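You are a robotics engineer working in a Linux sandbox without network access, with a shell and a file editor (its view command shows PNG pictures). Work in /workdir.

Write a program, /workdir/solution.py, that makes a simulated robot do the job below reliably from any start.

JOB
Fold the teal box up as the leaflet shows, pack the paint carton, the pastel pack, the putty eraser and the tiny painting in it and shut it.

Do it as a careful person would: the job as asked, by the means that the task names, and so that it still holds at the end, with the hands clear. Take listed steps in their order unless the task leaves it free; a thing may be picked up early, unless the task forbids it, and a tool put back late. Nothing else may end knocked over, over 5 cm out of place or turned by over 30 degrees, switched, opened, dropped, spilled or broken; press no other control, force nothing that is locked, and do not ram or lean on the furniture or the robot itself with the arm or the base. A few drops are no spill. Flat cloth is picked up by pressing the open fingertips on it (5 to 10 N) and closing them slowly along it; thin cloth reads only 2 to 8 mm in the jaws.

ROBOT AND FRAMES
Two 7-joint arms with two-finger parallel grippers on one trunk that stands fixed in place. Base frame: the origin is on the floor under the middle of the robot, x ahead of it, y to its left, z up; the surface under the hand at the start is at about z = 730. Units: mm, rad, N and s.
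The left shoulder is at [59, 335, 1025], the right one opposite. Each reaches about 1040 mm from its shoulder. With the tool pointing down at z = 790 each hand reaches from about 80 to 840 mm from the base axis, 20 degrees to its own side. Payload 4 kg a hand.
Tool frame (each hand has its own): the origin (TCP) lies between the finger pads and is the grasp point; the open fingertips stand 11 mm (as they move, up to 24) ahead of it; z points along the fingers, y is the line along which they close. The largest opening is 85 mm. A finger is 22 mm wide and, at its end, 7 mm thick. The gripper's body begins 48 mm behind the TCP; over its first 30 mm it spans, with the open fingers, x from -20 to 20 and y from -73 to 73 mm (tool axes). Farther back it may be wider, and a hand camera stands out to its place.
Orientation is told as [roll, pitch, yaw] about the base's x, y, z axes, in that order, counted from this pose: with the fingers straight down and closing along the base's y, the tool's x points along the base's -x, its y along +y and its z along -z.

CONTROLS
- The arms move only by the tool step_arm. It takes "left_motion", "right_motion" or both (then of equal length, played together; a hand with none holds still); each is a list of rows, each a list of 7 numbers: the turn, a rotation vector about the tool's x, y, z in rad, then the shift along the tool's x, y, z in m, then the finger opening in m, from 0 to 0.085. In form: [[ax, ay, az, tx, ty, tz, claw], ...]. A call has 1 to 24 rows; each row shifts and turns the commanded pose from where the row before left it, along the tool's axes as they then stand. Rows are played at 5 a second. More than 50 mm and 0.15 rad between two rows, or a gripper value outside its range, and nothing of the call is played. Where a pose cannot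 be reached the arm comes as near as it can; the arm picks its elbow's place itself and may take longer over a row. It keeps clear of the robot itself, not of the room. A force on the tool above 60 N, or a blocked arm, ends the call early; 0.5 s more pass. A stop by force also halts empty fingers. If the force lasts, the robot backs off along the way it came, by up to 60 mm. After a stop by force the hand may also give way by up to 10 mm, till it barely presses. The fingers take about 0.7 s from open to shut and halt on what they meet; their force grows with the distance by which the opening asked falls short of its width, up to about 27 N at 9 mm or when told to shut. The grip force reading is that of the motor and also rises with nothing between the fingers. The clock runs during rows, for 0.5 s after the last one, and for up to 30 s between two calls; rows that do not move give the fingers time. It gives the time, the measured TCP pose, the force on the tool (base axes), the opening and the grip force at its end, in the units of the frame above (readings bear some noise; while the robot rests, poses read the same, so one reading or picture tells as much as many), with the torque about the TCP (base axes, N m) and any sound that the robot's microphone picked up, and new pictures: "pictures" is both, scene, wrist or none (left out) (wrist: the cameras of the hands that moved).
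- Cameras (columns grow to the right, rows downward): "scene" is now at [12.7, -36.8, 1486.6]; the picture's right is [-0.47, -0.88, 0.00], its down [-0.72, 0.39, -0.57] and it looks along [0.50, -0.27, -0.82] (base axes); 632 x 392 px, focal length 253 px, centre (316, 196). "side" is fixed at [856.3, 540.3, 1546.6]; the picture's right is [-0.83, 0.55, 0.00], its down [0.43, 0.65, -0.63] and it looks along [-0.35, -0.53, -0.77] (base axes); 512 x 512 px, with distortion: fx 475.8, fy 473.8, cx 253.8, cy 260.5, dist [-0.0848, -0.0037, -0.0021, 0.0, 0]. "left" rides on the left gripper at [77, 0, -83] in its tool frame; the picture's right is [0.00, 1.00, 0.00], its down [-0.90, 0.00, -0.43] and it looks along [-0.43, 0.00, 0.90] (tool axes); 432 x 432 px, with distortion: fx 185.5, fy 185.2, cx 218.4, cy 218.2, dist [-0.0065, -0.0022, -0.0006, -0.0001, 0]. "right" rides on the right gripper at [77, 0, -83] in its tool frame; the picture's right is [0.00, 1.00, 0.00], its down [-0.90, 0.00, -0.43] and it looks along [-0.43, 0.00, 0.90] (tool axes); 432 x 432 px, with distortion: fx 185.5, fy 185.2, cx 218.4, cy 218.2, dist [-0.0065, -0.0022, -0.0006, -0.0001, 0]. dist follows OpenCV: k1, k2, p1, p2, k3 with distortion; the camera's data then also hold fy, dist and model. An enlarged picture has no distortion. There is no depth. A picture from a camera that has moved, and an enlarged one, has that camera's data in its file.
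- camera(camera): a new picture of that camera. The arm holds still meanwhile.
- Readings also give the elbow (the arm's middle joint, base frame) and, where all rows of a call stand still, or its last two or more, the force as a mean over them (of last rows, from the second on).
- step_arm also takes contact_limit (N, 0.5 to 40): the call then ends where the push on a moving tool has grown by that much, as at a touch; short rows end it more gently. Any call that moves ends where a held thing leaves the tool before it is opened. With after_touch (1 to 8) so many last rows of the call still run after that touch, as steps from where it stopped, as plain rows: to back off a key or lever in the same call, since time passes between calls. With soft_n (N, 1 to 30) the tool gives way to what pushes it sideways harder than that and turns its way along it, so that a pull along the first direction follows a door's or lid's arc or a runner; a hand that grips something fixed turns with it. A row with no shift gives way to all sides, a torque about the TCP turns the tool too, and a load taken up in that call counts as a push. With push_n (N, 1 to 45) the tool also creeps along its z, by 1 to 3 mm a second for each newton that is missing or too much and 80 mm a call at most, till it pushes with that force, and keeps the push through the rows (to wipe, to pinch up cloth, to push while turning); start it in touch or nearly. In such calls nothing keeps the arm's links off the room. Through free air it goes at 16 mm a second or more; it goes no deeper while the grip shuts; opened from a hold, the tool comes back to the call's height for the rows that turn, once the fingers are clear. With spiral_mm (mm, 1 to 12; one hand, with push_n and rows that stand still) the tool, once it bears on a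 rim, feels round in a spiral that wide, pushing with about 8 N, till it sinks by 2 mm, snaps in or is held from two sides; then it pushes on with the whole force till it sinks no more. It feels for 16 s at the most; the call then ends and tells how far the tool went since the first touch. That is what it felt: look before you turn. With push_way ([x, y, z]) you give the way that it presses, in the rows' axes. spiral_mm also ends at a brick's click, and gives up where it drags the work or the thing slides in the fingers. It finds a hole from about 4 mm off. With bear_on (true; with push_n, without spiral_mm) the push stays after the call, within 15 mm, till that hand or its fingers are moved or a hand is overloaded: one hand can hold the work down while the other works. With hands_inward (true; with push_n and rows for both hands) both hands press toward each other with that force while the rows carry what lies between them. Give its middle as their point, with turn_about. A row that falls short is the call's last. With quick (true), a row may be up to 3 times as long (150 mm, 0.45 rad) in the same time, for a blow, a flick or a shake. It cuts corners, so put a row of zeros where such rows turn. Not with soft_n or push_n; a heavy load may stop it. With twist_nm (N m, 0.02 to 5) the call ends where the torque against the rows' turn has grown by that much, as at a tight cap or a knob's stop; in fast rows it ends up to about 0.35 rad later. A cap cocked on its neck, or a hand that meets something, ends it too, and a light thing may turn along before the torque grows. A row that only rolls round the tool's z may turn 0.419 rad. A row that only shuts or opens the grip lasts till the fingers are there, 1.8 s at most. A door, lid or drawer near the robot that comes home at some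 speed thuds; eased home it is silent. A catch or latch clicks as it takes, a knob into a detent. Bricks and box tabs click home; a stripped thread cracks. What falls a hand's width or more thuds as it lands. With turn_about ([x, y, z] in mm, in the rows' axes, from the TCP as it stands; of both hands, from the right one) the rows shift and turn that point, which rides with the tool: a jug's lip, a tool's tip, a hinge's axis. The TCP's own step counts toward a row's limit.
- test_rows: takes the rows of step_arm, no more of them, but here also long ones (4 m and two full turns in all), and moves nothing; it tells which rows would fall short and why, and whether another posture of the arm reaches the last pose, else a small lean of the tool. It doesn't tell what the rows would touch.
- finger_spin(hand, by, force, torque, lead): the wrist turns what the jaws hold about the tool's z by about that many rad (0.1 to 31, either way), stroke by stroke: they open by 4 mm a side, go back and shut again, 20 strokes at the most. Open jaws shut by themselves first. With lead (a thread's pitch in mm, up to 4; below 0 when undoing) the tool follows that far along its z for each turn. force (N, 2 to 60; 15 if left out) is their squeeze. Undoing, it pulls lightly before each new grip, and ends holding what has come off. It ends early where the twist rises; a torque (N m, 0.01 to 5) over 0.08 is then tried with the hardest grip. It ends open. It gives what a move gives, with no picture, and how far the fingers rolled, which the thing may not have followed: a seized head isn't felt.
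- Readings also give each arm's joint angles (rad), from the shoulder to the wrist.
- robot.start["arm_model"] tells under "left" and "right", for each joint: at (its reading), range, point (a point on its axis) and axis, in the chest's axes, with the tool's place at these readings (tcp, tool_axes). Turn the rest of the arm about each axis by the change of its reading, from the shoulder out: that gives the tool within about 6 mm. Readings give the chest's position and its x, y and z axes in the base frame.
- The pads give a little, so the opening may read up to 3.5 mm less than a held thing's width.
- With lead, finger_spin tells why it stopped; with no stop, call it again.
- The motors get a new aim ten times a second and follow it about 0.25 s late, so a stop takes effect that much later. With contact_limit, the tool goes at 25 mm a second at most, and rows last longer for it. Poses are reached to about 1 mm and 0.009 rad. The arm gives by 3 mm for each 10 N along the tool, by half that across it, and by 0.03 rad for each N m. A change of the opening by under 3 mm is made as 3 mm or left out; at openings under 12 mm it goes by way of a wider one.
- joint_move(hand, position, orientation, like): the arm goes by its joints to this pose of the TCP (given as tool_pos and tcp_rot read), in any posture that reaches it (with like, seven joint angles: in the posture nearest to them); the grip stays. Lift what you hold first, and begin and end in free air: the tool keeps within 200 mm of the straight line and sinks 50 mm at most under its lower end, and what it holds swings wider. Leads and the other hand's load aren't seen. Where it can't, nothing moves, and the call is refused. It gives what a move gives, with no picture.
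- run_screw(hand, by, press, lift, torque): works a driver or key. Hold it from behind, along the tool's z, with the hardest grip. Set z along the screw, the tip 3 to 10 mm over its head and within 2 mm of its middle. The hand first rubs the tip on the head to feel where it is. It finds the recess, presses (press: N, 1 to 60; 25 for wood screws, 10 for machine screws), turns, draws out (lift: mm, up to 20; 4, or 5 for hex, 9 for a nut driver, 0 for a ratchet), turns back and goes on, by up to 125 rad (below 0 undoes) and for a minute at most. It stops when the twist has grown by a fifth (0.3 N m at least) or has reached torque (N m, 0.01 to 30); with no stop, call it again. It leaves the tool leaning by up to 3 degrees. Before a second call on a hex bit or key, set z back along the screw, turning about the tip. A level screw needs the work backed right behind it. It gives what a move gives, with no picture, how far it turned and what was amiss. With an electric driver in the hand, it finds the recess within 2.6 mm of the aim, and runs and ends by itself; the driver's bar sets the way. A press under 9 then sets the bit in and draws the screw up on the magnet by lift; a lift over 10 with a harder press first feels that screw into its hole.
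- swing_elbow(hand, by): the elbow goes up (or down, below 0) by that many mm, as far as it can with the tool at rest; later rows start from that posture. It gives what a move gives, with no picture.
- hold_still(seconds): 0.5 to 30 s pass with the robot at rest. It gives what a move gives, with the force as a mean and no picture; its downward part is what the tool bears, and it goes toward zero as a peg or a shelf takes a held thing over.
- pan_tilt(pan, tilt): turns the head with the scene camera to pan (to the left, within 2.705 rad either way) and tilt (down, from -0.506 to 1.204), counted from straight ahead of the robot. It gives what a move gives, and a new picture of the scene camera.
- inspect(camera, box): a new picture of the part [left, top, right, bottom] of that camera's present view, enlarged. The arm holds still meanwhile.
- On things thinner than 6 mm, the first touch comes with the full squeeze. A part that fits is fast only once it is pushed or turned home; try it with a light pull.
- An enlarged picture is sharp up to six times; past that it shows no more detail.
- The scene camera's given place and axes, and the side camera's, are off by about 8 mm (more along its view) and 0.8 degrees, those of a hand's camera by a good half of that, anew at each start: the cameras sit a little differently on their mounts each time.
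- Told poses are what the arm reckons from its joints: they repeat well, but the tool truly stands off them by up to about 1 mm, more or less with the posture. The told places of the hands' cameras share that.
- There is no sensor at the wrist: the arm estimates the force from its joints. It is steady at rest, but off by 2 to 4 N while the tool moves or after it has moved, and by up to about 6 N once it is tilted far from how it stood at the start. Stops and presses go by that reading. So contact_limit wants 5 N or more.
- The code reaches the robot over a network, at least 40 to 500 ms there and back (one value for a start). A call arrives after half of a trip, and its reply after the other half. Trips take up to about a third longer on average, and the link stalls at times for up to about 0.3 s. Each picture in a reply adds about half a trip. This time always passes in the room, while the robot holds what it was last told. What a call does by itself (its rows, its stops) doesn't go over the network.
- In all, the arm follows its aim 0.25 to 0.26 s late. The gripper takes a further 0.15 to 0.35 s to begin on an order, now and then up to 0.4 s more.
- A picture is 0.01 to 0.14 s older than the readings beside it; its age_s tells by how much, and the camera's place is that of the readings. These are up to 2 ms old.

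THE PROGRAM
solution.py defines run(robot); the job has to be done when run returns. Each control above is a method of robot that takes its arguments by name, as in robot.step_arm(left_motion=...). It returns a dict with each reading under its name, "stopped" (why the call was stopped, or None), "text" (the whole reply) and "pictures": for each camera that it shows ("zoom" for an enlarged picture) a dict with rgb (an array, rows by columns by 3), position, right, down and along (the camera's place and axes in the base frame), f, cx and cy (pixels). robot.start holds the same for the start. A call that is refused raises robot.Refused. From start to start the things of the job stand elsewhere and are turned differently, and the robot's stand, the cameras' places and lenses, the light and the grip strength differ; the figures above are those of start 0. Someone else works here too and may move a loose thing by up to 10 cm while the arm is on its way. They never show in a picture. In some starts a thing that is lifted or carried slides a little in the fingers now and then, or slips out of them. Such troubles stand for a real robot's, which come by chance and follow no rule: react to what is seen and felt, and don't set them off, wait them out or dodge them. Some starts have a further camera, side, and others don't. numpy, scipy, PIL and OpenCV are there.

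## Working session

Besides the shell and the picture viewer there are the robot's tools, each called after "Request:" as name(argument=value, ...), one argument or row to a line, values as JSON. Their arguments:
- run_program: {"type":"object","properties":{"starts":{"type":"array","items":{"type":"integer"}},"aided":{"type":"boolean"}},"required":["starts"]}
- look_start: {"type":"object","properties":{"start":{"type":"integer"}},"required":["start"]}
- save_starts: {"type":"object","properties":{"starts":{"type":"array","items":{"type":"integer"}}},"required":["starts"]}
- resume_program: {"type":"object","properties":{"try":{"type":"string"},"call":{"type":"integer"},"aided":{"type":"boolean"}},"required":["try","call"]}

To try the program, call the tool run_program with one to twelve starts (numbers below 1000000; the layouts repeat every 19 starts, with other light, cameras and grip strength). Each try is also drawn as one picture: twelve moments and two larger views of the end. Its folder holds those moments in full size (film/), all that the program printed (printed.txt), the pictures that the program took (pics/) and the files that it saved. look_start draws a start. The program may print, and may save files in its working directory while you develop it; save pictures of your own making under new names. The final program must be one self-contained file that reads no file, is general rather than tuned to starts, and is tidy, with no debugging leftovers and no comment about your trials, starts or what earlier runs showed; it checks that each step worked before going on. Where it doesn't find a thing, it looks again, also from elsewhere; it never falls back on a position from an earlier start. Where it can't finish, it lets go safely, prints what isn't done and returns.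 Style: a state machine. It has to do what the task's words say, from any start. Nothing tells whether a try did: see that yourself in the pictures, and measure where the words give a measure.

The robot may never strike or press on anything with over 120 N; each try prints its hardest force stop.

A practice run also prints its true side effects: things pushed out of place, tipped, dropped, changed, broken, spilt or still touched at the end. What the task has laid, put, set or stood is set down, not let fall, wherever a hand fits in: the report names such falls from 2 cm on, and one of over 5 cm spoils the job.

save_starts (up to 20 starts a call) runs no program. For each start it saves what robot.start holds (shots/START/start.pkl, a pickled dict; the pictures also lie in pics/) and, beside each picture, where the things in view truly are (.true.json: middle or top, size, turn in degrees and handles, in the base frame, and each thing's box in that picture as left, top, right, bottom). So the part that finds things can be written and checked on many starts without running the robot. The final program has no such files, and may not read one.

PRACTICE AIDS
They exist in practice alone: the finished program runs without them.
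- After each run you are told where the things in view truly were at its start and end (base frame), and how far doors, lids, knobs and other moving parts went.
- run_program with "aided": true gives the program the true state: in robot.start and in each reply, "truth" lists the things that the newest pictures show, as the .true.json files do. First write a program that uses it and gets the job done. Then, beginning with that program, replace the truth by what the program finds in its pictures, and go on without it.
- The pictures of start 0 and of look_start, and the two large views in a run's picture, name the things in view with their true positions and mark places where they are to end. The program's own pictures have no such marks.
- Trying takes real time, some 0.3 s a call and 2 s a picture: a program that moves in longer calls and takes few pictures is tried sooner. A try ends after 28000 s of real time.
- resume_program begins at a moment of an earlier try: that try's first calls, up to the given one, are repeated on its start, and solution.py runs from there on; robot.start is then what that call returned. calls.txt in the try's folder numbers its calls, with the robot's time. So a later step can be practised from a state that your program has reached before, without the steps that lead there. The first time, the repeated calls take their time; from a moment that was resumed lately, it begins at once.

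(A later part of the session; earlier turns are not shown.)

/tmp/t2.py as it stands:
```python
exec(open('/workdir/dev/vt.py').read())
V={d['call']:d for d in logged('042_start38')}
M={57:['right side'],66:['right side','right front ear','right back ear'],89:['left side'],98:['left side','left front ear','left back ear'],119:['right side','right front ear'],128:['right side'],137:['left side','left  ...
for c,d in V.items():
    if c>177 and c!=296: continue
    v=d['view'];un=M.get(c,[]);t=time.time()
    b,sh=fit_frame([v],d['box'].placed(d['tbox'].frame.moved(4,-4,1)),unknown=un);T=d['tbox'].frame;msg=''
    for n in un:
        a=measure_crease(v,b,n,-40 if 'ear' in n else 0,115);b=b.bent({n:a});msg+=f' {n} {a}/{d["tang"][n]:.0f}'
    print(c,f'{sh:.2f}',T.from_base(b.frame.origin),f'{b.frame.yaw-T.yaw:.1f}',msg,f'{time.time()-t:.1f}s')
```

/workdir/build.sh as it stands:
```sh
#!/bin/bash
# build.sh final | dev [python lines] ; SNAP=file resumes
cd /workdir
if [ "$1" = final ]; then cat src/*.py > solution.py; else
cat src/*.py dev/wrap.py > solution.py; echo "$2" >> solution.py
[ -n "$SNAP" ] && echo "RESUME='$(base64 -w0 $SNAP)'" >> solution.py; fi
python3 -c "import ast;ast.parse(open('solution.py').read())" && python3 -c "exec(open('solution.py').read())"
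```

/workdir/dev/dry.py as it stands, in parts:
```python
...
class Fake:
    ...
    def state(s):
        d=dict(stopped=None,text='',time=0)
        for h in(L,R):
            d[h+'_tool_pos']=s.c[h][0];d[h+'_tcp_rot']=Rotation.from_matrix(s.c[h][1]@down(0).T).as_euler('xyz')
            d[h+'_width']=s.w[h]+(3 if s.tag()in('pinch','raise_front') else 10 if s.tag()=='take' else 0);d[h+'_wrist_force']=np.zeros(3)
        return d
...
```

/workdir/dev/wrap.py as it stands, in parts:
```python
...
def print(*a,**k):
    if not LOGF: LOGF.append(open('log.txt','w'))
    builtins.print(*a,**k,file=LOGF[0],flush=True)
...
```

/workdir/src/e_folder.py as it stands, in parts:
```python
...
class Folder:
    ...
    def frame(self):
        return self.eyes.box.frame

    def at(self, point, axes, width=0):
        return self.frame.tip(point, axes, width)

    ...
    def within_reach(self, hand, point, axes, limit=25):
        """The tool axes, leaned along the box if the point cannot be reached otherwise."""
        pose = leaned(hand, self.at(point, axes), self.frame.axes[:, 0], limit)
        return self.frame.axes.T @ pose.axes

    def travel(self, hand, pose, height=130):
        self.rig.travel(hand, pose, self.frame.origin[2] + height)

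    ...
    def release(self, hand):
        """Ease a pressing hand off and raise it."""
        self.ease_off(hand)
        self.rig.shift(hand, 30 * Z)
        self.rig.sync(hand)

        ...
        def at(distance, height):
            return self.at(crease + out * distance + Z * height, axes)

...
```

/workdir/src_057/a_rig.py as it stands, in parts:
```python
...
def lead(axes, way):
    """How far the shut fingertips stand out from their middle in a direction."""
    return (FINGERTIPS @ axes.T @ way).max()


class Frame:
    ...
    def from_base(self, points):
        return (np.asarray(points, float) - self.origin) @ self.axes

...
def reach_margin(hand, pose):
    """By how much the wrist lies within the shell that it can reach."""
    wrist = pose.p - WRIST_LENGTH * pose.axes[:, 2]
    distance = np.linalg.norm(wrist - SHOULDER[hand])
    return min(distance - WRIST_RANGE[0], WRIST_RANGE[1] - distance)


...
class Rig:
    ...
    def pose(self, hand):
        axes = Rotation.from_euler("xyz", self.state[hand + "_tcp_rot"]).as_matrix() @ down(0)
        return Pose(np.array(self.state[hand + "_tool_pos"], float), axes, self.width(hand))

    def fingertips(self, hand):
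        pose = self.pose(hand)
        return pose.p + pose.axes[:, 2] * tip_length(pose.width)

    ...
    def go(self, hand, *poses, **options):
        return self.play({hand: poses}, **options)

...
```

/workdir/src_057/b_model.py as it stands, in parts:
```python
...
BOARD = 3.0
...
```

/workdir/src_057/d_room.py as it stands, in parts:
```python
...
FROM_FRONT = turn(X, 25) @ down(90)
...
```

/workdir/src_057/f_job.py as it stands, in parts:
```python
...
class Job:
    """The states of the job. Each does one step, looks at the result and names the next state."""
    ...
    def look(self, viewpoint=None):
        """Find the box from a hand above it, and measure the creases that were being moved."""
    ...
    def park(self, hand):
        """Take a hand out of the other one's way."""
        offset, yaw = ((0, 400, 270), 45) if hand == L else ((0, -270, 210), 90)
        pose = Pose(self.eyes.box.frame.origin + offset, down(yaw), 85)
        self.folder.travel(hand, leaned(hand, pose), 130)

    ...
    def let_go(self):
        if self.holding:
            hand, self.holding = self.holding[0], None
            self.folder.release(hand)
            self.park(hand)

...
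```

```bash
cd /workdir; cat src/f_job*; cat dev/wrap.py
```

```text
# ---------------------------------------------------------------- the job

TABLE_HEIGHT = 730
HOME_POSTURE = {L: (-0.15, 0.31, -0.54, 1.42, 0.16, 1.45, 1.18),
                R: (0.78, 0.33, 0.86, 1.48, -0.27, 1.42, -1.5)}
FRONT_POSTURE = (0.92, 0.65, 0.6, 1.7, -0.55, 1.0, -0.04)
SEARCH_POINTS = (vec(620, -150, 990), vec(650, -360, 990), vec(430, -330, 990))
ABOVE_BOX = (R, 0, -30)
MOST_VISITS = {"survey": 5, "place": 8, "sides": 12, "front_ears": 12, "front_wall": 12,
               "back_ears": 7, "wings": 12, "flap": 6, "back_wall": 5, "pack": 30, "search": 8,
               "pick": 40, "put": 25, "shut": 4, "recover": 10}
RESTART = {"pick": "pack", "put": "pack"}
KEPT_SHARE = 0.645
RAISED = {"back wall": (0, 90), "lid": (0, 40)}
FRONT = ("left side", "right side", "left front ear", "right front ear",
         "front wall", "wall top", "inner wall")


class Eyes:
    """What the wrist cameras have made out so far."""

    def __init__(self, rig):
        self.rig = rig
        self.mounts = {L: np.zeros(6), R: np.zeros(6)}
        self.box = Box(Frame(470, 30, 0, TABLE_HEIGHT))
        self.things = {}
        self.room = None

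    def view(self, hand):
        return View(self.rig.picture(hand), self.rig.pose(hand), self.mounts[hand])

    def assume(self, angles):
        self.box = self.box.bent(angles)

    def calibrate(self, views, box):
        """Fit the blank and, afresh, the way the cameras sit. Returns how well it fits."""
        for mount in self.mounts.values():
            mount[:] = 0
        self.box, share = fit_frame(views, box, list(self.mounts.values()))
        return share

    def find_blank(self, views):
        """Find the flat blank, whichever way it is turned. Returns how well it fits."""
        height = self.box.frame.origin[2]
        guesses = [search_box(views, Box(Frame(470, 30, yaw, height)), 200, 40)
                   for yaw in (0, 90, 180, 270)]
        return self.calibrate(views, max(guesses, key=lambda box: self.calibrate(views, box)))

    def track(self, view, unknown=()):
        """Update the place of the box. False if the picture does not show it plainly."""
        def fits(box):
            return [fit_frame([view], box, unknown=names) for names in {(), tuple(unknown)}]

        options = fits(self.box)
        if max(share for _, share in options) < 0.7:
            options += fits(search_box([view], self.box, 120, 30))
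        box, share = max(options, key=lambda fit: fit[1])
        if share > 0.5:
            self.box = box
        return share > 0.5

    def measure(self, view, name, low, high):
        self.assume({name: measure_crease(view, self.box, name, low, high)})

    def spot(self, views, name, least):
        """Look for a thing all over the table. True if it fits somewhere at least that well."""
        cells = CELLS + Z * self.box.frame.origin[2]
        frame, fit = max((find_thing(view, THINGS[name], cells) for view in views),
                         key=lambda found: found[1])
        if fit > least:
            self.things[name] = frame
        return fit > least

    def slot(self, name):
        return self.box.frame.within(*THINGS[name].slot)

    def spare_place(self, name):
        """A place before the box, as far from the other things as may be."""
        places = [self.box.frame.within(u, -160, THINGS[name].slot[2]) for u in (0, -50, 50)]
        gaps = [min([110, *(distance_from(frame, THINGS[other].size, place.origin)
                            for other, frame in self.things.items())]) for place in places]
        return places[np.argmax(gaps)]

    def in_slot(self, view, name):
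        thing, slot = THINGS[name], self.slot(name)
        frame, fit = fit_thing(view, thing, slot)
        if fit < 0.25:
            return False
        self.things[name] = frame
        return distance_from(slot, thing.size, frame.to_base(rim(thing.size)[0])).max() < 10


class Job:
    """The states of the job. Each does one step, looks at the result and names the next state."""

    def __init__(self, robot):
        self.rig = Rig(robot)
        self.eyes = Eyes(self.rig)
        self.folder = Folder(self.rig, self.eyes)
        self.packer = Packer(self.rig, self.eyes)
        self.visits = Counter()
        self.interrupted = None
        self.holding = None
        self.viewpoint = None
        self.moving = {}
        self.bend_to = {}
        self.packed = []

    @property
    def angles(self):
        return self.eyes.box.angles

    def step(self, state):
        """Carry out a state and return the next one."""
        self.visits[state] += 1
        if self.visits[state] > MOST_VISITS[state]:
            raise GiveUp(f"the step '{state}' keeps failing")
        try:
            return getattr(self, state)()
        except Slip:
            self.eyes.things[self.packer.name] = self.packer.under_hand()
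            return "pack"
        except (Jam, self.rig.robot.Refused):
            if state != "recover":
                self.interrupted = state
            return "recover"

    def recover(self):
        """After a move that was stopped, take the hands off and see how the box stands."""
        if self.rig.carrying:
            return "put"
        self.hands_off()
        if self.viewpoint is None:
            return "survey"
        self.go_home()
        self.look()
        return RESTART.get(self.interrupted, self.interrupted)

    def hands_off(self):
        """Set down what is carried and draw both hands back, the one that holds the box last."""
        if self.rig.carrying:
            with suppress(Jam, Slip, self.rig.robot.Refused):
                self.rig.shift(R, -120 * Z, step=5, contact_limit=6)
            self.rig.carrying = False
        order = (R, L) if self.holding and self.holding[0] == L else (L, R)
        self.holding = None
        for hand in order:
            with suppress(Jam, self.rig.robot.Refused):
                self.folder.withdraw(hand)

    def go_home(self):
        """Bring both arms into their plain postures, high over the table."""
        rig, high = self.rig, self.eyes.box.frame.origin[2] + 350
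        for hand in (L, R):
            with suppress(Jam):
                rig.shift(hand, (high - rig.aim[hand].p[2]) * Z)
            rig.grip(hand, 85, settle=0)
        for hand, y in ((R, -290), (L, 300)):
            rig.take_posture(hand, Pose(vec(470, y, high), down(90), 85), HOME_POSTURE[hand])

    def look(self, viewpoint=None):
        """Find the box from a hand above it, and measure the creases that were being moved."""
        self.viewpoint = hand, u, v = viewpoint or self.viewpoint
        yaw, way = (0, 1) if hand == L else (180, -1)
        for aside, height in ((0, 235), (50, 290), (110, 320)):
            pose = self.folder.at((u + 57 * way, v + aside * way, height), down(yaw), 85)
            self.folder.travel(hand, leaned(hand, pose), 180)
            view = self.eyes.view(hand)
            if self.eyes.track(view, self.moving):
                for name, limits in self.moving.items():
                    self.eyes.measure(view, name, *limits)
                self.moving = {}
                return view
        raise GiveUp("the box cannot be made out")

    def park(self, hand):
        """Take a hand out of the other one's way."""
        offset, yaw = ((0, 400, 270), 45) if hand == L else ((0, -270, 210), 90)
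        pose = Pose(self.eyes.box.frame.origin + offset, down(yaw), 85)
        self.folder.travel(hand, leaned(hand, pose), 130)

    def hold(self, hand, point, width, force, seen_from):
        """Have one hand hold the box down at a point, and the other see where it then lies."""
        if self.holding != (hand, point):
            self.let_go()
            self.park(hand)
            self.look((R if hand == L else L, 0, seen_from))
            self.holding = (hand, point)
            self.folder.hold(hand, point, FROM_FRONT if hand == R else FROM_BACK, width, force)
            self.look()

    def let_go(self):
        if self.holding:
            hand, self.holding = self.holding[0], None
            self.folder.release(hand)
            self.park(hand)

    def overbend(self, name, first, most):
        """How far to bend a crease: the farther, the more it sprang back the last time."""
        if name in self.bend_to and self.angles[name] > 55:
            first = self.bend_to[name] + (92 - self.angles[name]) / KEPT_SHARE
        self.bend_to[name] = min(first, most)
        return self.bend_to[name]

    def survey(self):
        """Find the blank, feel the table's height, calibrate the cameras and map the table."""
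        rig, eyes = self.rig, self.eyes
        x = 470 + (0, 60, -50)[(self.visits["survey"] - 1) % 3]
        high = eyes.box.frame.origin[2] + 350

        def over(y, lean=0):
            return Pose(vec(x, y, high), turn(X, lean) @ down(90), 85)

        self.go_home()
        views = []
        for left, right in ((over(420), over(-320, -10)), (over(230), over(-50))):
            rig.play({L: [left], R: [right]}, settle=2)
            views += [eyes.view(L), eyes.view(R)]
        rig.go(R, over(-290))
        if eyes.find_blank(views) < 0.6:
            return "survey"

        self.folder.travel(L, self.folder.at((0, 40, 25), down(90)), 200)
        if not rig.shift(L, -50 * Z, settle=0, contact_limit=5):
            return "survey"
        x0, y0, _ = eyes.box.frame.origin
        eyes.box = Box(Frame(x0, y0, eyes.box.frame.yaw, rig.fingertips(L)[2] - BOARD))

        middle = eyes.box.frame.to_base(BLANK_MIDDLE)
        for hand, rest, stations in ((L, 380, ((90, 200), (0, 270), (180, 310))),
                                     (R, -290, ((90, 200), (180, 310), (270, 270)))):
            target = middle + Y * np.sign(rest) * 50
            for yaw, height in stations:
                pose = Pose(target + Z * height - 65 * down(yaw)[:, 0], down(yaw), 85)
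                rig.travel(hand, leaned(hand, pose), middle[2] + 240)
                views.append(eyes.view(hand))
            rig.travel(hand, over(rest), middle[2] + 240)
        if eyes.calibrate(views, eyes.box) < 0.7:
            return "survey"
        for name in THINGS:
            eyes.spot(views[1:4:2], name, 0.2)
        eyes.room = Room(views, eyes.box, eyes.things)
        return "place"

    def place(self):
        """Slide the blank to where there is room to fold it."""
        room, frame = self.eyes.room, self.eyes.box.frame
        goal = room.work_place(frame.origin[2])
        if np.linalg.norm(goal.origin - frame.origin) < 8 and abs(wrap(goal.yaw - frame.yaw)) < 2:
            return "sides"
        contacts, frames = room.best_hold(room.way(frame, goal))
        self.folder.slide(contacts, frames)
        self.eyes.box = self.eyes.box.placed(frames[-1])
        self.rig.travel(R, Pose(vec(470, -290, frame.origin[2] + 250), down(90), 85), 0)
        middle = frames[-1].to_base(BLANK_MIDDLE)
        self.rig.travel(L, leaned(L, Pose(middle + vec(0, 65, 300), down(90), 85)), 0)
        return "place" if self.eyes.track(self.eyes.view(L)) else "survey"

    def fold_flat(self, name, first, most):
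        """Raise a side or a wing off the table or, if it is raised, bend it on."""
        panel, folder = PANELS[name], self.folder
        far = panel.out[0] > 0
        self.hold(R, (-55 if far else 35, panel.hinge[1]), 50, 42, panel.hinge[1] + 80)
        start = panel.hinge + panel.out * (span(name) + 17)
        axes = folder.within_reach(L, start, down(90 if far else 0))
        if self.angles[name] < 20:
            self.moving = {name: (0, 70)}
            folder.lift(L, name, axes, 75)
        else:
            ears = [key for key, other in PANELS.items() if other.parent == name]
            self.moving = {name: (0, 115), **dict.fromkeys(ears, (-40, 0))}
            folder.bend(L, name, axes, self.angles[name] - 12, self.overbend(name, first, most), 12)
        self.look()

    def sides(self):
        for name in ("right side", "left side"):
            if self.angles[name] < 78:
                self.fold_flat(name, 147, 156)
                return "sides"
        return "front_ears"

    def front_ears(self):
        self.hold(L, (0, 50), 85, 40, 0)
        for side, ear in (("right side", "right front ear"), ("left side", "left front ear")):
            if self.angles[ear] > 78 and self.angles[side] > 79:
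                continue
            axes = self.folder.within_reach(R, 1.5 * PANELS[side].hinge + 40 * Z, down(90))
            if self.angles[ear] <= 78:
                self.moving = {side: (50, 110), ear: (-40, 120)}
                self.folder.swing_ear(R, ear, down(90), self.overbend(ear, 152, 165))
                self.eyes.assume({ear: 86})
                self.look()
            # The swing of the ear forces its side outward.
            if self.angles[side] < 84:
                self.moving = {side: (50, 110)}
                self.folder.bend(R, side, axes, 55, 95, 5)
                self.look()
            return "front_ears"
        return "front_wall"

    def front_wall(self):
        """Raise the inner wall, draw the front wall up by it, roll it over and lock its tabs."""
        folder = self.folder
        if self.angles["front wall"] > 80:
            folder.press_front()
            return "back_ears"
        self.hold(L, (0, 50), 85, 40, 0)
        ready = folder.at((0, -190, 130), down(180))
        folder.travel(R, ready)
        self.rig.take_posture(R, ready, FRONT_POSTURE)
        if self.angles["front wall"] < 20 and self.angles["inner wall"] < 25:
            self.moving = {"inner wall": (0, 100)}
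            folder.lift(R, "inner wall", down(180), 95)
        elif self.angles["front wall"] < 20:
            self.moving = {"front wall": (0, 60), "inner wall": (0, 90)}
            if folder.raise_front():
                self.moving["front wall"] = (22, 60)
        else:
            self.moving = {"front wall": (22, 95)}
            folder.roll_front()
            folder.seat_front()
            self.holding = None
            self.park(L)
            self.eyes.assume(dict.fromkeys(FRONT, 90))
        self.look()
        return "front_wall"

    def back_ears(self):
        self.hold(R, (0, -25), 85, 40, 150)
        for name in ("right back ear", "left back ear"):
            if self.angles[name] < 75:
                self.moving = {name: (-40, 120)}
                axes = self.folder.within_reach(L, (-130, 115, 14), down(0))
                self.folder.swing_ear(L, name, axes, self.overbend(name, 152, 165))
                self.look()
                return "back_ears"
        return "wings"

    def wings(self):
        for name in ("right wing", "left wing"):
            if self.angles[name] < 86:
                self.fold_flat(name, 158, 168)
                return "wings"
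        return "flap"

    def flap(self):
        if self.angles["flap"] > 30:
            return "back_wall"
        self.hold(R, (0, 215), 70, 42, 295)
        self.moving = {"flap": (0, 90)}
        self.folder.lift(L, "flap", down(0), 90)
        self.look()
        return "flap"

    def back_wall(self):
        if self.angles["back wall"] > 25:
            return "pack"
        self.hold(R, (0, -25), 85, 30, 150)
        self.moving, self.viewpoint = RAISED, ABOVE_BOX
        self.folder.raise_back()
        self.folder.push_back()
        self.rig.wait(10)
        self.folder.leave_back()
        self.eyes.assume({"back wall": 42, "lid": 5})
        self.park(L)
        self.let_go()
        self.look()
        return "back_wall"

    def waiting(self):
        return [name for name in THINGS if name not in self.packed]

    def pack(self):
        """See which of the things that were set down lie where they should."""
        self.moving = RAISED
        view = self.look(ABOVE_BOX)
        self.packed = [name for name in self.packed if self.eyes.in_slot(view, name)]
        return "pick" if self.waiting() else "shut"

    def search(self):
        """Look for the next thing from several places over the table and the box."""
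        eyes, views = self.eyes, []
        aside = vec(*(40 * ray(110 * self.visits["search"])), 0)
        for point in (eyes.box.frame.to_base((57, -30, 235)), *SEARCH_POINTS):
            self.rig.travel(R, leaned(R, Pose(point + aside, down(180), 85)), point[2])
            views.append(eyes.view(R))
        return "pick" if eyes.spot(views, self.waiting()[0], 0.2) else "search"

    def pick(self):
        eyes, (name, *others) = self.eyes, self.waiting()
        if name not in eyes.things:
            return "search"
        view = self.packer.hover(name, eyes.room.best_grasp(name, eyes.things, eyes.box))
        expected = eyes.things.pop(name)
        for other in others:
            eyes.spot([view], other, 0.65)
        if not eyes.spot([view], name, 0.45):
            return "search"
        if np.linalg.norm(eyes.things[name].origin - expected.origin) > 25:
            return "pick"
        grasp = eyes.room.best_grasp(name, eyes.things, eyes.box)
        return "put" if self.packer.take(name, grasp) else "pack"

    def put(self):
        """Set the thing in its slot or, held the wrong way or finding no room, before the box."""
        eyes, packer, name = self.eyes, self.packer, self.packer.name
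        eyes.things.pop(name, None)
        slot, spare = eyes.slot(name), eyes.spare_place(name)
        before = packer.over(spare, CARRY_HEIGHT)
        self.rig.travel(R, before, before.p[2])
        if packer.side == THINGS[name].grip_side:
            self.rig.go(R, packer.over(slot, CARRY_HEIGHT), step=25, settle=2)
            packer.check_grip()
            self.rig.go(R, packer.over(slot, CARRY_HEIGHT))
            if packer.set_down(slot):
                self.packed.append(name)
                return "pack"
            self.rig.go(R, before, step=25)
        return "pack" if packer.set_down(spare) else "put"

    def shut(self):
        folder = self.folder
        self.moving = {"back wall": (20, 92), "lid": (0, 95)}
        folder.back_front()
        folder.push_back()
        folder.roll_lid()
        folder.leave_front()
        self.eyes.assume({"back wall": 90, "lid": 68})
        self.moving = {"lid": (40, 90)}
        self.look((R, 0, -150))
        self.moving = {"back wall": (20, 92), "lid": (0, 95)}
        folder.tuck_flap()
        folder.press_lid()
        self.park(L)
        self.eyes.assume({"back wall": 88, "lid": 92, "flap": 86})
        self.moving = {"lid": (0, 95)}
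        self.look((R, 150, 0))
        self.park(R)
        return "done" if self.angles["lid"] > 85 else "shut"

    def undone(self):
        steps = [] if self.visits["pack"] else ["folding the box"]
        return [*steps, *("packing the " + name for name in self.waiting()), "shutting the box"]


def run(robot):
    job = Job(robot)
    state = "survey"
    try:
        while state != "done":
            state = job.step(state)
    except GiveUp as reason:
        job.hands_off()
        print(f"Stopped because {reason}. Not done: {', '.join(job.undone())}.")


# ================= DEV WRAPPER
import pickle, base64, traceback, zlib, builtins
LOGF=[]
def print(*a,**k):
    if not LOGF: LOGF.append(open('log.txt','w'))
    builtins.print(*a,**k,file=LOGF[0],flush=True)
np.set_printoptions(precision=1, suppress=True, linewidth=200)
PIV={'back wall':(0,81.5),'front wall':(0,-81.6),'right side':(101.5,0),'left side':(-101.5,0)}
TN={'lid flap':'flap','left lid wing':'left wing','right lid wing':'right wing'}
AB=lambda n:{'lid':'LID','flap':'FL'}.get(n) or ''.join(w[0] for w in n.split()).upper()+('g' if 'wing' in n else '')
class D: truth={};ang={};frame=None;log=[];old={};rob=None;ncall=0;things={}
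def absorb(r):
    th={x['name']:x for x in r.get('truth',[])};D.truth=th
    for n,x in th.items():
        if 'now' in x: D.ang[TN.get(n[9:],n[9:])]=x['now']
        if n in THINGS: D.things[n]=x
    D.frame=None
    if 'teal box' in th:
        b=th['teal box'];P=[b['centre'][:2]];M=[(0,0)]
        for n,m in PIV.items():
            if 'teal box '+n in th: P.append(th['teal box '+n]['pivot'][:2]);M.append(m)
        P=np.array(P);M=np.array(M,float);yaw=b['yaw']
        if len(P)>2:
            p=P-P.mean(0);m=M-M.mean(0);yaw=np.degrees(np.arctan2((m[:,0]*p[:,1]-m[:,1]*p[:,0]).sum(),(m*p).sum()))
        D.frame=Frame(*(P.mean(0)-turn(Z,yaw)[:2,:2]@M.mean(0)),yaw,730)
def changes():
    s=' '.join(f'{AB(n)}={a:.0f}' for n,a in D.ang.items() if abs(a-D.old.get(n,0))>1.5)
    D.old.update({n:a for n,a in D.ang.items() if abs(a-D.old.get(n,0))>1.5});return s
class Spy:
    def __init__(s,r): s._r=r;s.start=r.start;s.Refused=r.Refused
    def __getattr__(s,n):
        f=getattr(s._r,n)
        def g(**k):
            D.ncall+=1
            try: r=f(**k)
            except s.Refused as e: print('\n   REFUSED',D.ncall,n,str(e)[:200]);raise
            if 'truth' in r and r.get('pictures'): absorb(r)
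            if r.get('stopped') and 'as much as' not in r['stopped'] and ('left the tool' not in r['stopped'] or D.state in('pick','put')): print('\n   STOP',D.ncall,r['stopped'][:150])
            for l in r['text'].split('\n'):
                if l and n not in('camera','inspect') and not l.startswith(('time','left_','right_','chest','head','left joints','right joints','stopped','stops so')): print('\n   NOTE',D.ncall,l[:200])
            return r
        return g
_view=Eyes.view;_track=Eyes.track;_measure=Eyes.measure;_spot=Eyes.spot
def view(s,hand):
    v=_view(s,hand)
    D.log.append(dict(call=D.ncall,hand=hand,cam={k:(x if k!='rgb' else cv2.imencode('.png',x)[1]) for k,x in v.camera.items()},tool=tuple(s.rig.pose(hand)),mount=v.mount.copy(),est=(*s.box.frame.origin,s.box.frame.yaw),angles=dict(s.box.angles),true=None if D.frame is None else (*D.frame.origin,D.frame.yaw),tang=dict(D.ang),things=dict(D.things),state=D.state))
    return v
def err(f):
    return 'no truth' if D.frame is None else f'err {D.frame.from_base(f.origin)[:2]} {wrap(f.yaw-D.frame.yaw):.1f}'
def track(s,v,unknown=()):
    D.log[-1]['unknown']=dict(unknown)
    f0=s.box.frame;ok=_track(s,v,unknown);f=s.box.frame
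    print(f'\n  #{D.ncall} {"" if ok else "FAIL "}sh {max(fit_frame([v],s.box,unknown=x,reaches=(3,))[1] for x in ((),unknown)):.2f} mv {f0.from_base(f.origin)[:2]} {err(f)} | {changes()} |',end='')
    return ok
def measure(s,v,name,*a,**k):
    _measure(s,v,name,*a,**k);fresh='teal box '+{b:a for a,b in TN.items()}.get(name,name) in D.truth
    print(f' {AB(name)} {s.box.angles[name]:.0f}/{D.ang.get(name,0):.0f}{"" if fresh else "?"}',end='')
_fit=fit_thing;_find=find_thing
def terr(name,f):
    t=D.things.get(name)
    return '' if f is None or t is None else f"e{f.from_base([*t['centre'][:2],0])[:2]} {wrap(f.yaw-t['yaw'],180):.0f}{'' if name in D.truth else '?'}"
def find_thing(*a):
    D.quiet=True;r=_find(*a);D.quiet=False;D.q=max(D.q,r[1]);return r
def fit_thing(v,th,f0,*a):
    f,q=_fit(v,th,f0,*a)
    if not D.quiet: n=[k for k in THINGS if THINGS[k] is th][0];print(f' [{n[:6]} q{q:.2f} off{f0.from_base(f.origin)[:2]} {terr(n,f)}]',end='')
    return f,q
D.quiet=False
def spot(s,views,name,least):
    D.q=0;ok=_spot(s,views,name,least)
    if ok or least<0.6: print(f' <{name[:6]} q{D.q:.2f} {terr(name,s.things[name]) if ok else "MISS"}>',end='')
    return ok
Eyes.view=view;Eyes.track=track;Eyes.measure=measure;Eyes.spot=spot
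def show(rig,fr,tag):
    print(f'\n  {tag:>11} #{D.ncall}',*(f"{h[0]} {fr.from_base(rig.fingertips(h))} F{rig.force(h)@fr.axes} w{rig.width(h):.0f} el{rig.state[h+'_elbow'][1]:.0f} |" for h in(L,R)),end=' ')
def traced(name):
    f=getattr(Folder,name)
    def g(s,*a,**k):
        r=f(s,*a,**k);show(s.rig,s.frame,name)
        if PEEK and name in PEEK: D.rob.camera(camera='scene');print(changes(),'' if D.frame is None else s.frame.from_base(D.frame.origin)[:2],end='')
        return r
    setattr(Folder,name,g)
_lift=Folder.lift
def lift(s,hand,name,axes,angle):
    play=s.rig.play;out=PANELS[name].out;h=PANELS[name].hinge;log=[]
    def spy(*a,**k):
        r=play(*a,**k);t=s.frame.from_base(s.rig.fingertips(hand));F=s.rig.force(hand)@s.frame.axes
        log.append(f'({(t-h)@out-span(name)-lead(axes,-out):.1f},{t[2]:.1f} F{F@out:.0f},{F[2]:.0f})');return r
    s.rig.play=spy
    try: _lift(s,hand,name,axes,angle)
    finally: del s.rig.play
    if LIFTLOG: print('\n   lift',*log[1:-1],end='')
Folder.lift=lift;LIFTLOG=True
def tracep(name):
    f=getattr(Packer,name)
    def g(s,*a,**k):
        print(f' ({name} z{s.rig.fingertips(R)[2]-730:.1f} w{s.rig.width(R):.1f} g{s.rig.state["right_gripper_force"]:.0f})',end='');return f(s,*a,**k)
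    setattr(Packer,name,g)
tracep('leave');tracep('check_grip')
def snapshot(job):
    e=job.eyes;f=lambda fr:(*fr.origin[:2],fr.yaw,fr.origin[2])
    return zlib.compress(pickle.dumps(dict(job={k:v for k,v in vars(job).items() if k not in('rig','eyes','folder','packer')},mounts=e.mounts,frame=f(e.box.frame),angles=e.box.angles,things={n:f(x) for n,x in e.things.items()},room=None if e.room is None else {k:(v.astype(np.int16) if isinstance(v,np.ndarray) else v) for k,v in vars(e.room).items()},w={h:job.rig.aim[h].width for h in(L,R)},ang=D.ang,ncall=D.ncall,state=D.state)))
def restore(job,blob):
    d=pickle.loads(zlib.decompress(base64.b64decode(blob)));e=job.eyes;vars(job).update(d['job']);e.mounts=d['mounts'];e.box=Box(Frame(*d['frame']),d['angles']);e.things={n:Frame(*x) for n,x in d['things'].items()}
    if d['room']: e.room=Room.__new__(Room);vars(e.room).update({k:(v.astype(float) if isinstance(v,np.ndarray) else v) for k,v in d['room'].items()})
    for h in(L,R): job.rig.aim[h]=job.rig.aim[h]._replace(width=d['w'][h])
    D.ang=d['ang'];D.ncall=d['ncall'];return d['state']
def run(robot):
    D.rob=robot=Spy(robot);absorb(robot.start)
    for n in TRACE: traced(n)
    job=Job(robot);D.state='survey'
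    if RESUME: D.state=restore(job,RESUME)
    try:
        while D.state not in('done',STOP_AT):
            open(f'snap_{D.ncall:04d}_{D.state}.bin','wb').write(snapshot(job))
            print(f'\n== {D.state} #{D.ncall} t{job.rig.state["time"]:.0f}',end='')
            if job.visits[D.state]>MAXV: break
            D.state=job.step(D.state)
        open(f'snap_{D.ncall:04d}_{D.state}.bin','wb').write(snapshot(job))
    except GiveUp as e: print('\nGIVEUP',e);job.hands_off()
    except Exception: print('\n'+'\n'.join(l for l in traceback.format_exc().split('\n') if '^^' not in l)[-700:])
    print('\nEND',D.state,f'#{D.ncall} t{job.rig.state["time"]:.0f}',' '.join(f'{AB(n)}={a:.0f}' for n,a in D.ang.items()))
    pickle.dump(D.log,open('views.pkl','wb'))
    t=open('log.txt').read();builtins.print(t[t.rindex('\nEND')+1:].strip(),'|',' '.join(f'{k}{v}' for k,v in job.visits.items()),'| stops',t.count('STOP '),'err' if 'File "' in t else '',*re.findall('GIVEUP.*',t))
AID_FRAME=AID_ANGLE=True;RESUME=None;STOP_AT=None;MAXV=14
TRACE='pinch raise_front roll_front seat_front press_front raise_back push_back leave_back roll_lid tuck_flap press_lid'.split()
PEEK='roll_front seat_front press_front raise_back push_back roll_lid tuck_flap'.split()
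```

```bash
cd /workdir; cat dev/vt.py; cat dev/t2.py; cat dev/z5.py; ls runs | tail -30
```

```text
import json,glob,pickle,time,os
exec(''.join(open('/workdir/src/'+f).read() for f in sorted(os.listdir('/workdir/src')) if f[0] in 'abcdef'))
np.set_printoptions(precision=2,suppress=True,linewidth=200)
CT=np.array([[0,1,0],[-.9026,0,-.4305],[-.4305,0,.9026]]).T
def load(f,mounts):
    c=json.load(open(f[:-4]+'.json'));c={k:np.array(v) if isinstance(v,list) else v for k,v in c.items()};c['rgb']=cv2.imread(f)[:,:,::-1].copy()
    ax=np.array([c['right'],c['down'],c['along']]).T@CT.T
    return View(c,Pose(None,ax,85),mounts['left' if 'left' in f else 'right'])
def draw(v,box,S=2):
    im=cv2.resize(v.camera['rgb'][:,:,::-1],None,fx=S,fy=S,interpolation=cv2.INTER_CUBIC)
    for p in v.project(box.face_edges(v.eye()).points): cv2.circle(im,tuple(int(x) for x in ((p+.5)*S-.5)*16),12,(255,0,255),-1,cv2.LINE_AA,4)
    return im
def drawroom(room,box,things={}):
    im=np.zeros(room.from_any.shape+(3,),np.uint8);im[room.from_any>0]=(90,140,190);im[(room.from_any<=0)&(room.from_tall>0)]=(0,0,255)
    S=2;im=cv2.resize(im,None,fx=S,fy=S,interpolation=cv2.INTER_NEAREST)
    px=lambda p:tuple(int(v) for v in ((p-CELLS[0,0])[1::-1]/CELL*S+S/2))
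    def outline(f,c):
        for p in f.to_base(EDGES.points[CUT]): cv2.circle(im,px(p),0,c,-1)
    t=time.time();goal=room.work_place(730);t1=time.time()-t;f=box.frame;outline(f,(255,255,0));outline(goal,(0,255,0))
    for p in goal.to_base(HAND_ROOM): cv2.circle(im,px(p),1,(255,255,255),-1)
    cv2.line(im,px(vec(room.edge,-700,0)),px(vec(room.edge,700,0)),(0,0,0))
    msg=f'edge {room.edge} start {f.origin[:2].round()} {f.yaw:.0f} goal {goal.origin[:2]} {goal.yaw} crowd {room.crowding(room.from_any,goal.to_base(np.vstack([BLANK,FINGER_ROOM])),15):.0f} {room.crowding(room.from_tall,goal.to_base(HAND_ROOM),15):.0f} ({t1:.1f}s)'
    for i in range(3):
        t=time.time();w=room.way(f,goal);c,fr=room.best_hold(w)
        msg+=f'\n   hold {[(h[0],x.point[:2].round(),round(hand_yaw(h,f.axes@x.axes))) for h,x in c.items()]} n={len(fr)} crowd {max(room.crowding(room.from_any,x.to_base(BLANK),20) for x in fr[1:]):.0f} ({time.time()-t:.1f}s)'
        for x in fr:
            for h in c: cv2.circle(im,px(contact_pose(h,x,c[h],0,0).p),1,(255,0,0) if h==L else (255,0,255),-1)
        if len(fr)==17: break
        f=fr[-1];outline(f,(0,255,255))
    print(msg);return im[::-1,::-1]
def logged(run):
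    out=[]
    for d in pickle.load(open(f'/workdir/runs/{run}/views.pkl','rb')):
        c=dict(d['cam']);c['rgb']=cv2.imdecode(c['rgb'],1);d['view']=View(c,Pose(*d['tool']),d['mount'])
        x,y,z,yaw=d['est'];d['box']=Box(Frame(x,y,yaw,z),d['angles'])
        if d['true']: x,y,z,yaw=d['true'];d['tbox']=Box(Frame(x,y,yaw,z),d['tang'])
        out.append(d)
    return out
def drawm(v,box,S=2):
    im=cv2.resize(v.camera['rgb'][:,:,::-1],None,fx=S,fy=S,interpolation=cv2.INTER_CUBIC);m=match_edges(v,box,3,range(17))
    for p,e in zip(v.project(box.frame.to_base(m.points)),misfit(m,box.frame)): cv2.circle(im,tuple(int(x) for x in ((p+.5)*S-.5)*16),14,(255,0,255) if abs(e)<1.2 else (0,0,255),-1,cv2.LINE_AA,4)
    return im
import sys
exec(open('dev/vt.py').read())
for run in sys.argv[1:]:
  for d in logged(run):
    if d['hand']!=R or d['state'] not in ('survey','pack','pick','search') : continue
    v=d['view'];out=[];t0=time.time()
    for n,th in THINGS.items():
        f,q=find_thing(v,th,CELLS+Z*730);t=d['things'].get(n)
        if q>0.15: out.append(f"{n[:6]} {q:.2f}"+(f" e{np.linalg.norm(f.origin[:2]-t['centre'][:2]):.1f} {wrap(f.yaw-t['yaw'],180):.0f}" if t else ''))
    print(d['call'],d['state'],*out,sep=' | ')
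def exp(job):
    f,rig=job.folder,job.rig
    job.let_go();job.park(R);job.look((L,0,285))
    P=lambda t:builtins.print(t,f.frame.from_base(rig.fingertips(R)),rig.force(R)@f.frame.axes,rig.state['stopped'],np.round(rig.state['right_joint angles'],2).tolist(),round(reach_margin(R,rig.pose(R))))
    for opt in (dict(soft_n=2),dict(soft_n=4),dict()):
      for rep in range(2):
        point=(-55,205);axes=f.within_reach(R,(*point,0),FROM_FRONT,20)
        f.travel(R,f.at((*point,BOARD+2+lead(axes,-Z)),axes,50));P('before')
        way=(rig.aim[R].axes.T@-Z).tolist()
        try: rig.go(R,rig.aim[R],settle=10,push_n=42,push_way=way,bear_on=True,**opt)
        except Jam: pass
        P(str(opt));f.release(R)
    return 'done'
Job.wings=exp
041_start38
042_start38
043_start38
044_start38
045_start38
046_start38
047_start38
048_start38
049_start38
050_start38
051_start39
051_start40
051_start41
051_start49
051_start50
052_start38
053_start39
054_start39
054_start42
054_start43
054_start44
054_start50
055_start39
056_start44
057_start44
058_start42
058_start43
058_start44
058_start45
058_start50
```

```bash
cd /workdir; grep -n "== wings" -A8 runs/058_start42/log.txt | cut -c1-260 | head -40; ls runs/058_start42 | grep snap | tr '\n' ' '
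```

```text
52:== wings #228 t564
53-  #234 sh 0.89 mv [-0.5 -2.4] err [1. 0.] 0.5 |  |
54-   STOP 236 stopped in row 11 (right hand): the arm was blocked; the commanded pose is now the measured one
55-
56-  #239 sh 0.96 mv [-0.1  1.7] err [1.6 0.2] 0.5 |  |
57-   lift (4.3,0.3 F-1,-2) (-2.1,0.0 F3,1) (-4.7,0.0 F4,-0) (-7.6,0.2 F8,-1) (-9.6,1.2 F10,-2) (-11.2,2.3 F12,-2) (-12.9,3.3 F14,-3) (-14.0,4.1 F16,-2) (-41.1,38.0 F7,5)
58-  #252 sh 0.97 mv [-5.7 -4.8] err [1.9 0.3] 0.3 | RWg=35 | RWg 28/35
59:== wings #252 t610
60-  #261 sh 0.95 mv [ 0.2 -0.3] err [2.1 0.2] 0.3 | RWg=93 | RWg 93/93
61:== wings #261 t643
62-  #268 sh 0.87 mv [-0.9 -4.5] err [1.6 0.4] 0.6 |  |
63-   STOP 270 stopped in row 11 (right hand): the arm was blocked; the commanded pose is now the measured one
64-
65-   STOP 271 stopped in row 11 (right hand): the arm was blocked; the commanded pose is now the measured one
66-
67-   STOP 272 stopped in row 11 (right hand): the arm was blocked; the commanded pose is now the measured one
68-
69-== recover #272 t668
--
71:== wings #286 t694
72-  #289 sh 0.86 mv [ 0.1 -0. ] err [1.4 0.5] 0.5 |  |
73-   STOP 291 stopped in row 11 (right hand): the arm was blocked; the commanded pose is now the measured one
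74-
75-   STOP 292 stopped in row 11 (right hand): the arm was blocked; the commanded pose is now the measured one
76-
77-   STOP 293 stopped in row 11 (right hand): the arm was blocked; the commanded pose is now the measured one
78-
79-== recover #293 t714
--
81:== wings #307 t740
82-  #310 sh 0.88 mv [-0.1  0. ] err [1.1 0.6] 0.7 |  |
83-   STOP 312 stopped in row 11 (right hand): the arm was blocked; the commanded pose is now the measured one
84-
85-   STOP 313 stopped in row 11 (right hand): the arm was blocked; the commanded pose is now the measured one
86-
87-   STOP 314 stopped in row 11 (right hand): the arm was blocked; the commanded pose is now the measured one
88-
89-== recover #314 t758
--
91:== wings #328 t784
snap_0000_survey.bin snap_0031_place.bin snap_0041_place.bin snap_0041_sides.bin snap_0060_sides.bin snap_0069_sides.bin snap_0091_sides.bin snap_0100_front_ears.bin snap_0100_sides.bin snap_0129_front_ears.bin snap_0147_front_ears.bin snap_0147_front_wall.bin snap_0161_front_wall.bin snap_0172_front_wall.bin snap_0196_front_wall.bin snap_0203_back_ears.bin snap_0219_back_ears.bin snap_0228_back_ears.bin snap_0228_wings.bin snap_0252_wings.bin snap_0261_wings.bin snap_0272_recover.bin snap_0286_wings.bin snap_0293_recover.bin snap_0307_wings.bin snap_0314_recover.bin snap_0328_wings.bin snap_0335_recover.bin snap_0349_wings.bin snap_0356_recover.bin snap_0370_wings.bin snap_0377_recover.bin snap_0391_wings.bin snap_0398_recover.bin snap_0412_wings.bin snap_0419_recover.bin snap_0433_wings.bin 
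```

```bash
cd /workdir; grep -n "== wings" -A7 runs/058_start44/log.txt | cut -c1-260 | head -40; grep -n "== flap" -A7 runs/058_start44/log.txt | cut -c1-260 | head -20
```

```text
52:== wings #224 t567
53-  #230 sh 0.87 mv [ 0.3 -3.6] err [ 0.6 -0.4] 0.7 |  |
54-   STOP 232 stopped in row 11 (right hand): the arm was blocked; the commanded pose is now the measured one
55-
56-  #235 sh 0.93 mv [0.9 4.6] err [ 1.  -0.4] 0.5 |  |
57-   lift (5.3,0.1 F-1,0) (-1.0,0.1 F4,2) (-1.8,1.2 F9,-0) (-2.1,2.0 F14,-1) (-2.9,3.1 F16,-1) (-28.9,37.8 F9,8)
58-  #245 sh 0.93 mv [-0.1  0.4] err [ 1.1 -0. ] 0.6 | RWg=34 | RWg 26/34
59:== wings #245 t610
60-  #254 sh 0.92 mv [-0.2  0.3] err [ 1.1 -0.4] 0.1 | RWg=94 | RWg 94/94
61:== wings #254 t644
62-  #261 sh 0.86 mv [-0.5 -3. ] err [0.9 0.5] 0.6 |  |
63-   STOP 263 stopped in row 11 (right hand): the arm was blocked; the commanded pose is now the measured one
64-
65-   STOP 264 stopped in row 11 (right hand): the arm was blocked; the commanded pose is now the measured one
66-
67-  #267 sh 0.89 mv [0.5 8.5] err [-1.5 -0.7] -0.2 |  |
68-   lift (5.9,0.2 F0,3) (-0.7,0.1 F5,7) (-0.6,0.3 F11,2) (-0.7,0.3 F15,3) (-3.5,0.3 F16,3) (-4.0,0.2 F17,4) (-5.5,0.3 F18,5) (-5.5,0.4 F18,2) (-36.1,31.7 F4,1)
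--
70:== wings #280 t694
71-  #289 sh 0.76 mv [1.  0.5] err [-0.5 -0.2] -0.1 | LWg=95 | LWg 94/95
72:== wings #289 t725
73-== flap #289 t725
74-  #296 sh 0.82 mv [-1.7 -5.2] err [ 0.8 -0.1] 0.2 |  |
75-   STOP 298 stopped in row 11 (right hand): the arm was blocked; the commanded pose is now the measured one
76-
77-   STOP 299 stopped in row 11 (right hand): the arm was blocked; the commanded pose is now the measured one
78-
79-  #302 sh 0.78 mv [0.6 8.4] err [-0.5 -0.1] 0.0 |  |
73:== flap #289 t725
74-  #296 sh 0.82 mv [-1.7 -5.2] err [ 0.8 -0.1] 0.2 |  |
75-   STOP 298 stopped in row 11 (right hand): the arm was blocked; the commanded pose is now the measured one
76-
77-   STOP 299 stopped in row 11 (right hand): the arm was blocked; the commanded pose is now the measured one
78-
79-  #302 sh 0.78 mv [0.6 8.4] err [-0.5 -0.1] 0.0 |  |
80-   lift (5.3,-0.0 F0,-1) (-0.8,-0.1 F4,2) (-1.6,0.1 F9,-0) (-2.0,0.1 F14,0) (-2.4,1.0 F18,-0) (-39.8,39.5 F6,14)
--
82:== flap #312 t770
83-== back_wall #312 t770
84-  #319 sh 0.74 mv [-2.3 -3.1] err [-0.8 -0.2] 0.2 |  |
85-  #323 sh 0.75 mv [1.1 0.3] err [ 0.3 -0.1] 0.4 |  |
86-        pinch #326 l [  1.2 283.2  13.2] F[0.4 3.8 4.6] w3 el588 | r [  0.5 -24.8   7.1] F[ 0.9 -1.3 29.5] w86 el-55 | 
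87-   raise_back #331 l [  0.6 254.8 167.3] F[ 0.8 -0.2 -0.7] w60 el554 | r [  0.5 -24.6   7.1] F[ 0.9 -0.3 29.8] w86 el-55 | FL=48 [-0.3  0.6]
88-    push_back #337 l [-0.5 82.6 58.7] F[-0.1  0.4  2.4] w0 el609 | r [  1.  -27.    6.7] F[ 1.  -3.  31.3] w86 el-56 | RBE=89 BW=83 LID=27 [ 0.3 -3. ]
89-   leave_back #340 l [ -0.4 340.9 149.3] F[ 0.2 -2.  -1.6] w0 el583 | r [  1.1 -26.7   6.6] F[ 1.2 -2.3 31. ] w86 el-56 | 
```

```bash
cd /workdir; cat > dev/z6.py <<'EOF'
def exp(job):
    f,rig=job.folder,job.rig
    job.let_go();job.park(R);job.look((L,0,285))
    P=lambda t:builtins.print(t,f.frame.from_base(rig.fingertips(R)),rig.force(R)@f.frame.axes,(rig.state['stopped'] or '')[30:60],round(reach_margin(R,rig.pose(R))))
    for point in ((35,205),(0,215)):
      for force in (42,38,34,30):
        axes=f.within_reach(R,(*point,0),FROM_FRONT,20)
        f.travel(R,f.at((*point,BOARD+2+lead(axes,-Z)),axes,50),40)
        way=(rig.aim[R].axes.T@-Z).tolist()
        try: rig.go(R,rig.aim[R],settle=10,push_n=force,push_way=way,bear_on=True,soft_n=3)
        except Jam: pass
        P(str(point)+str(force));f.release(R)
    return 'done'
Job.wings=exp
EOF
SNAP=runs/058_start42/snap_0261_wings.bin ./build.sh dev "$(cat dev/z6.py)"
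```

```text
(no output)
```

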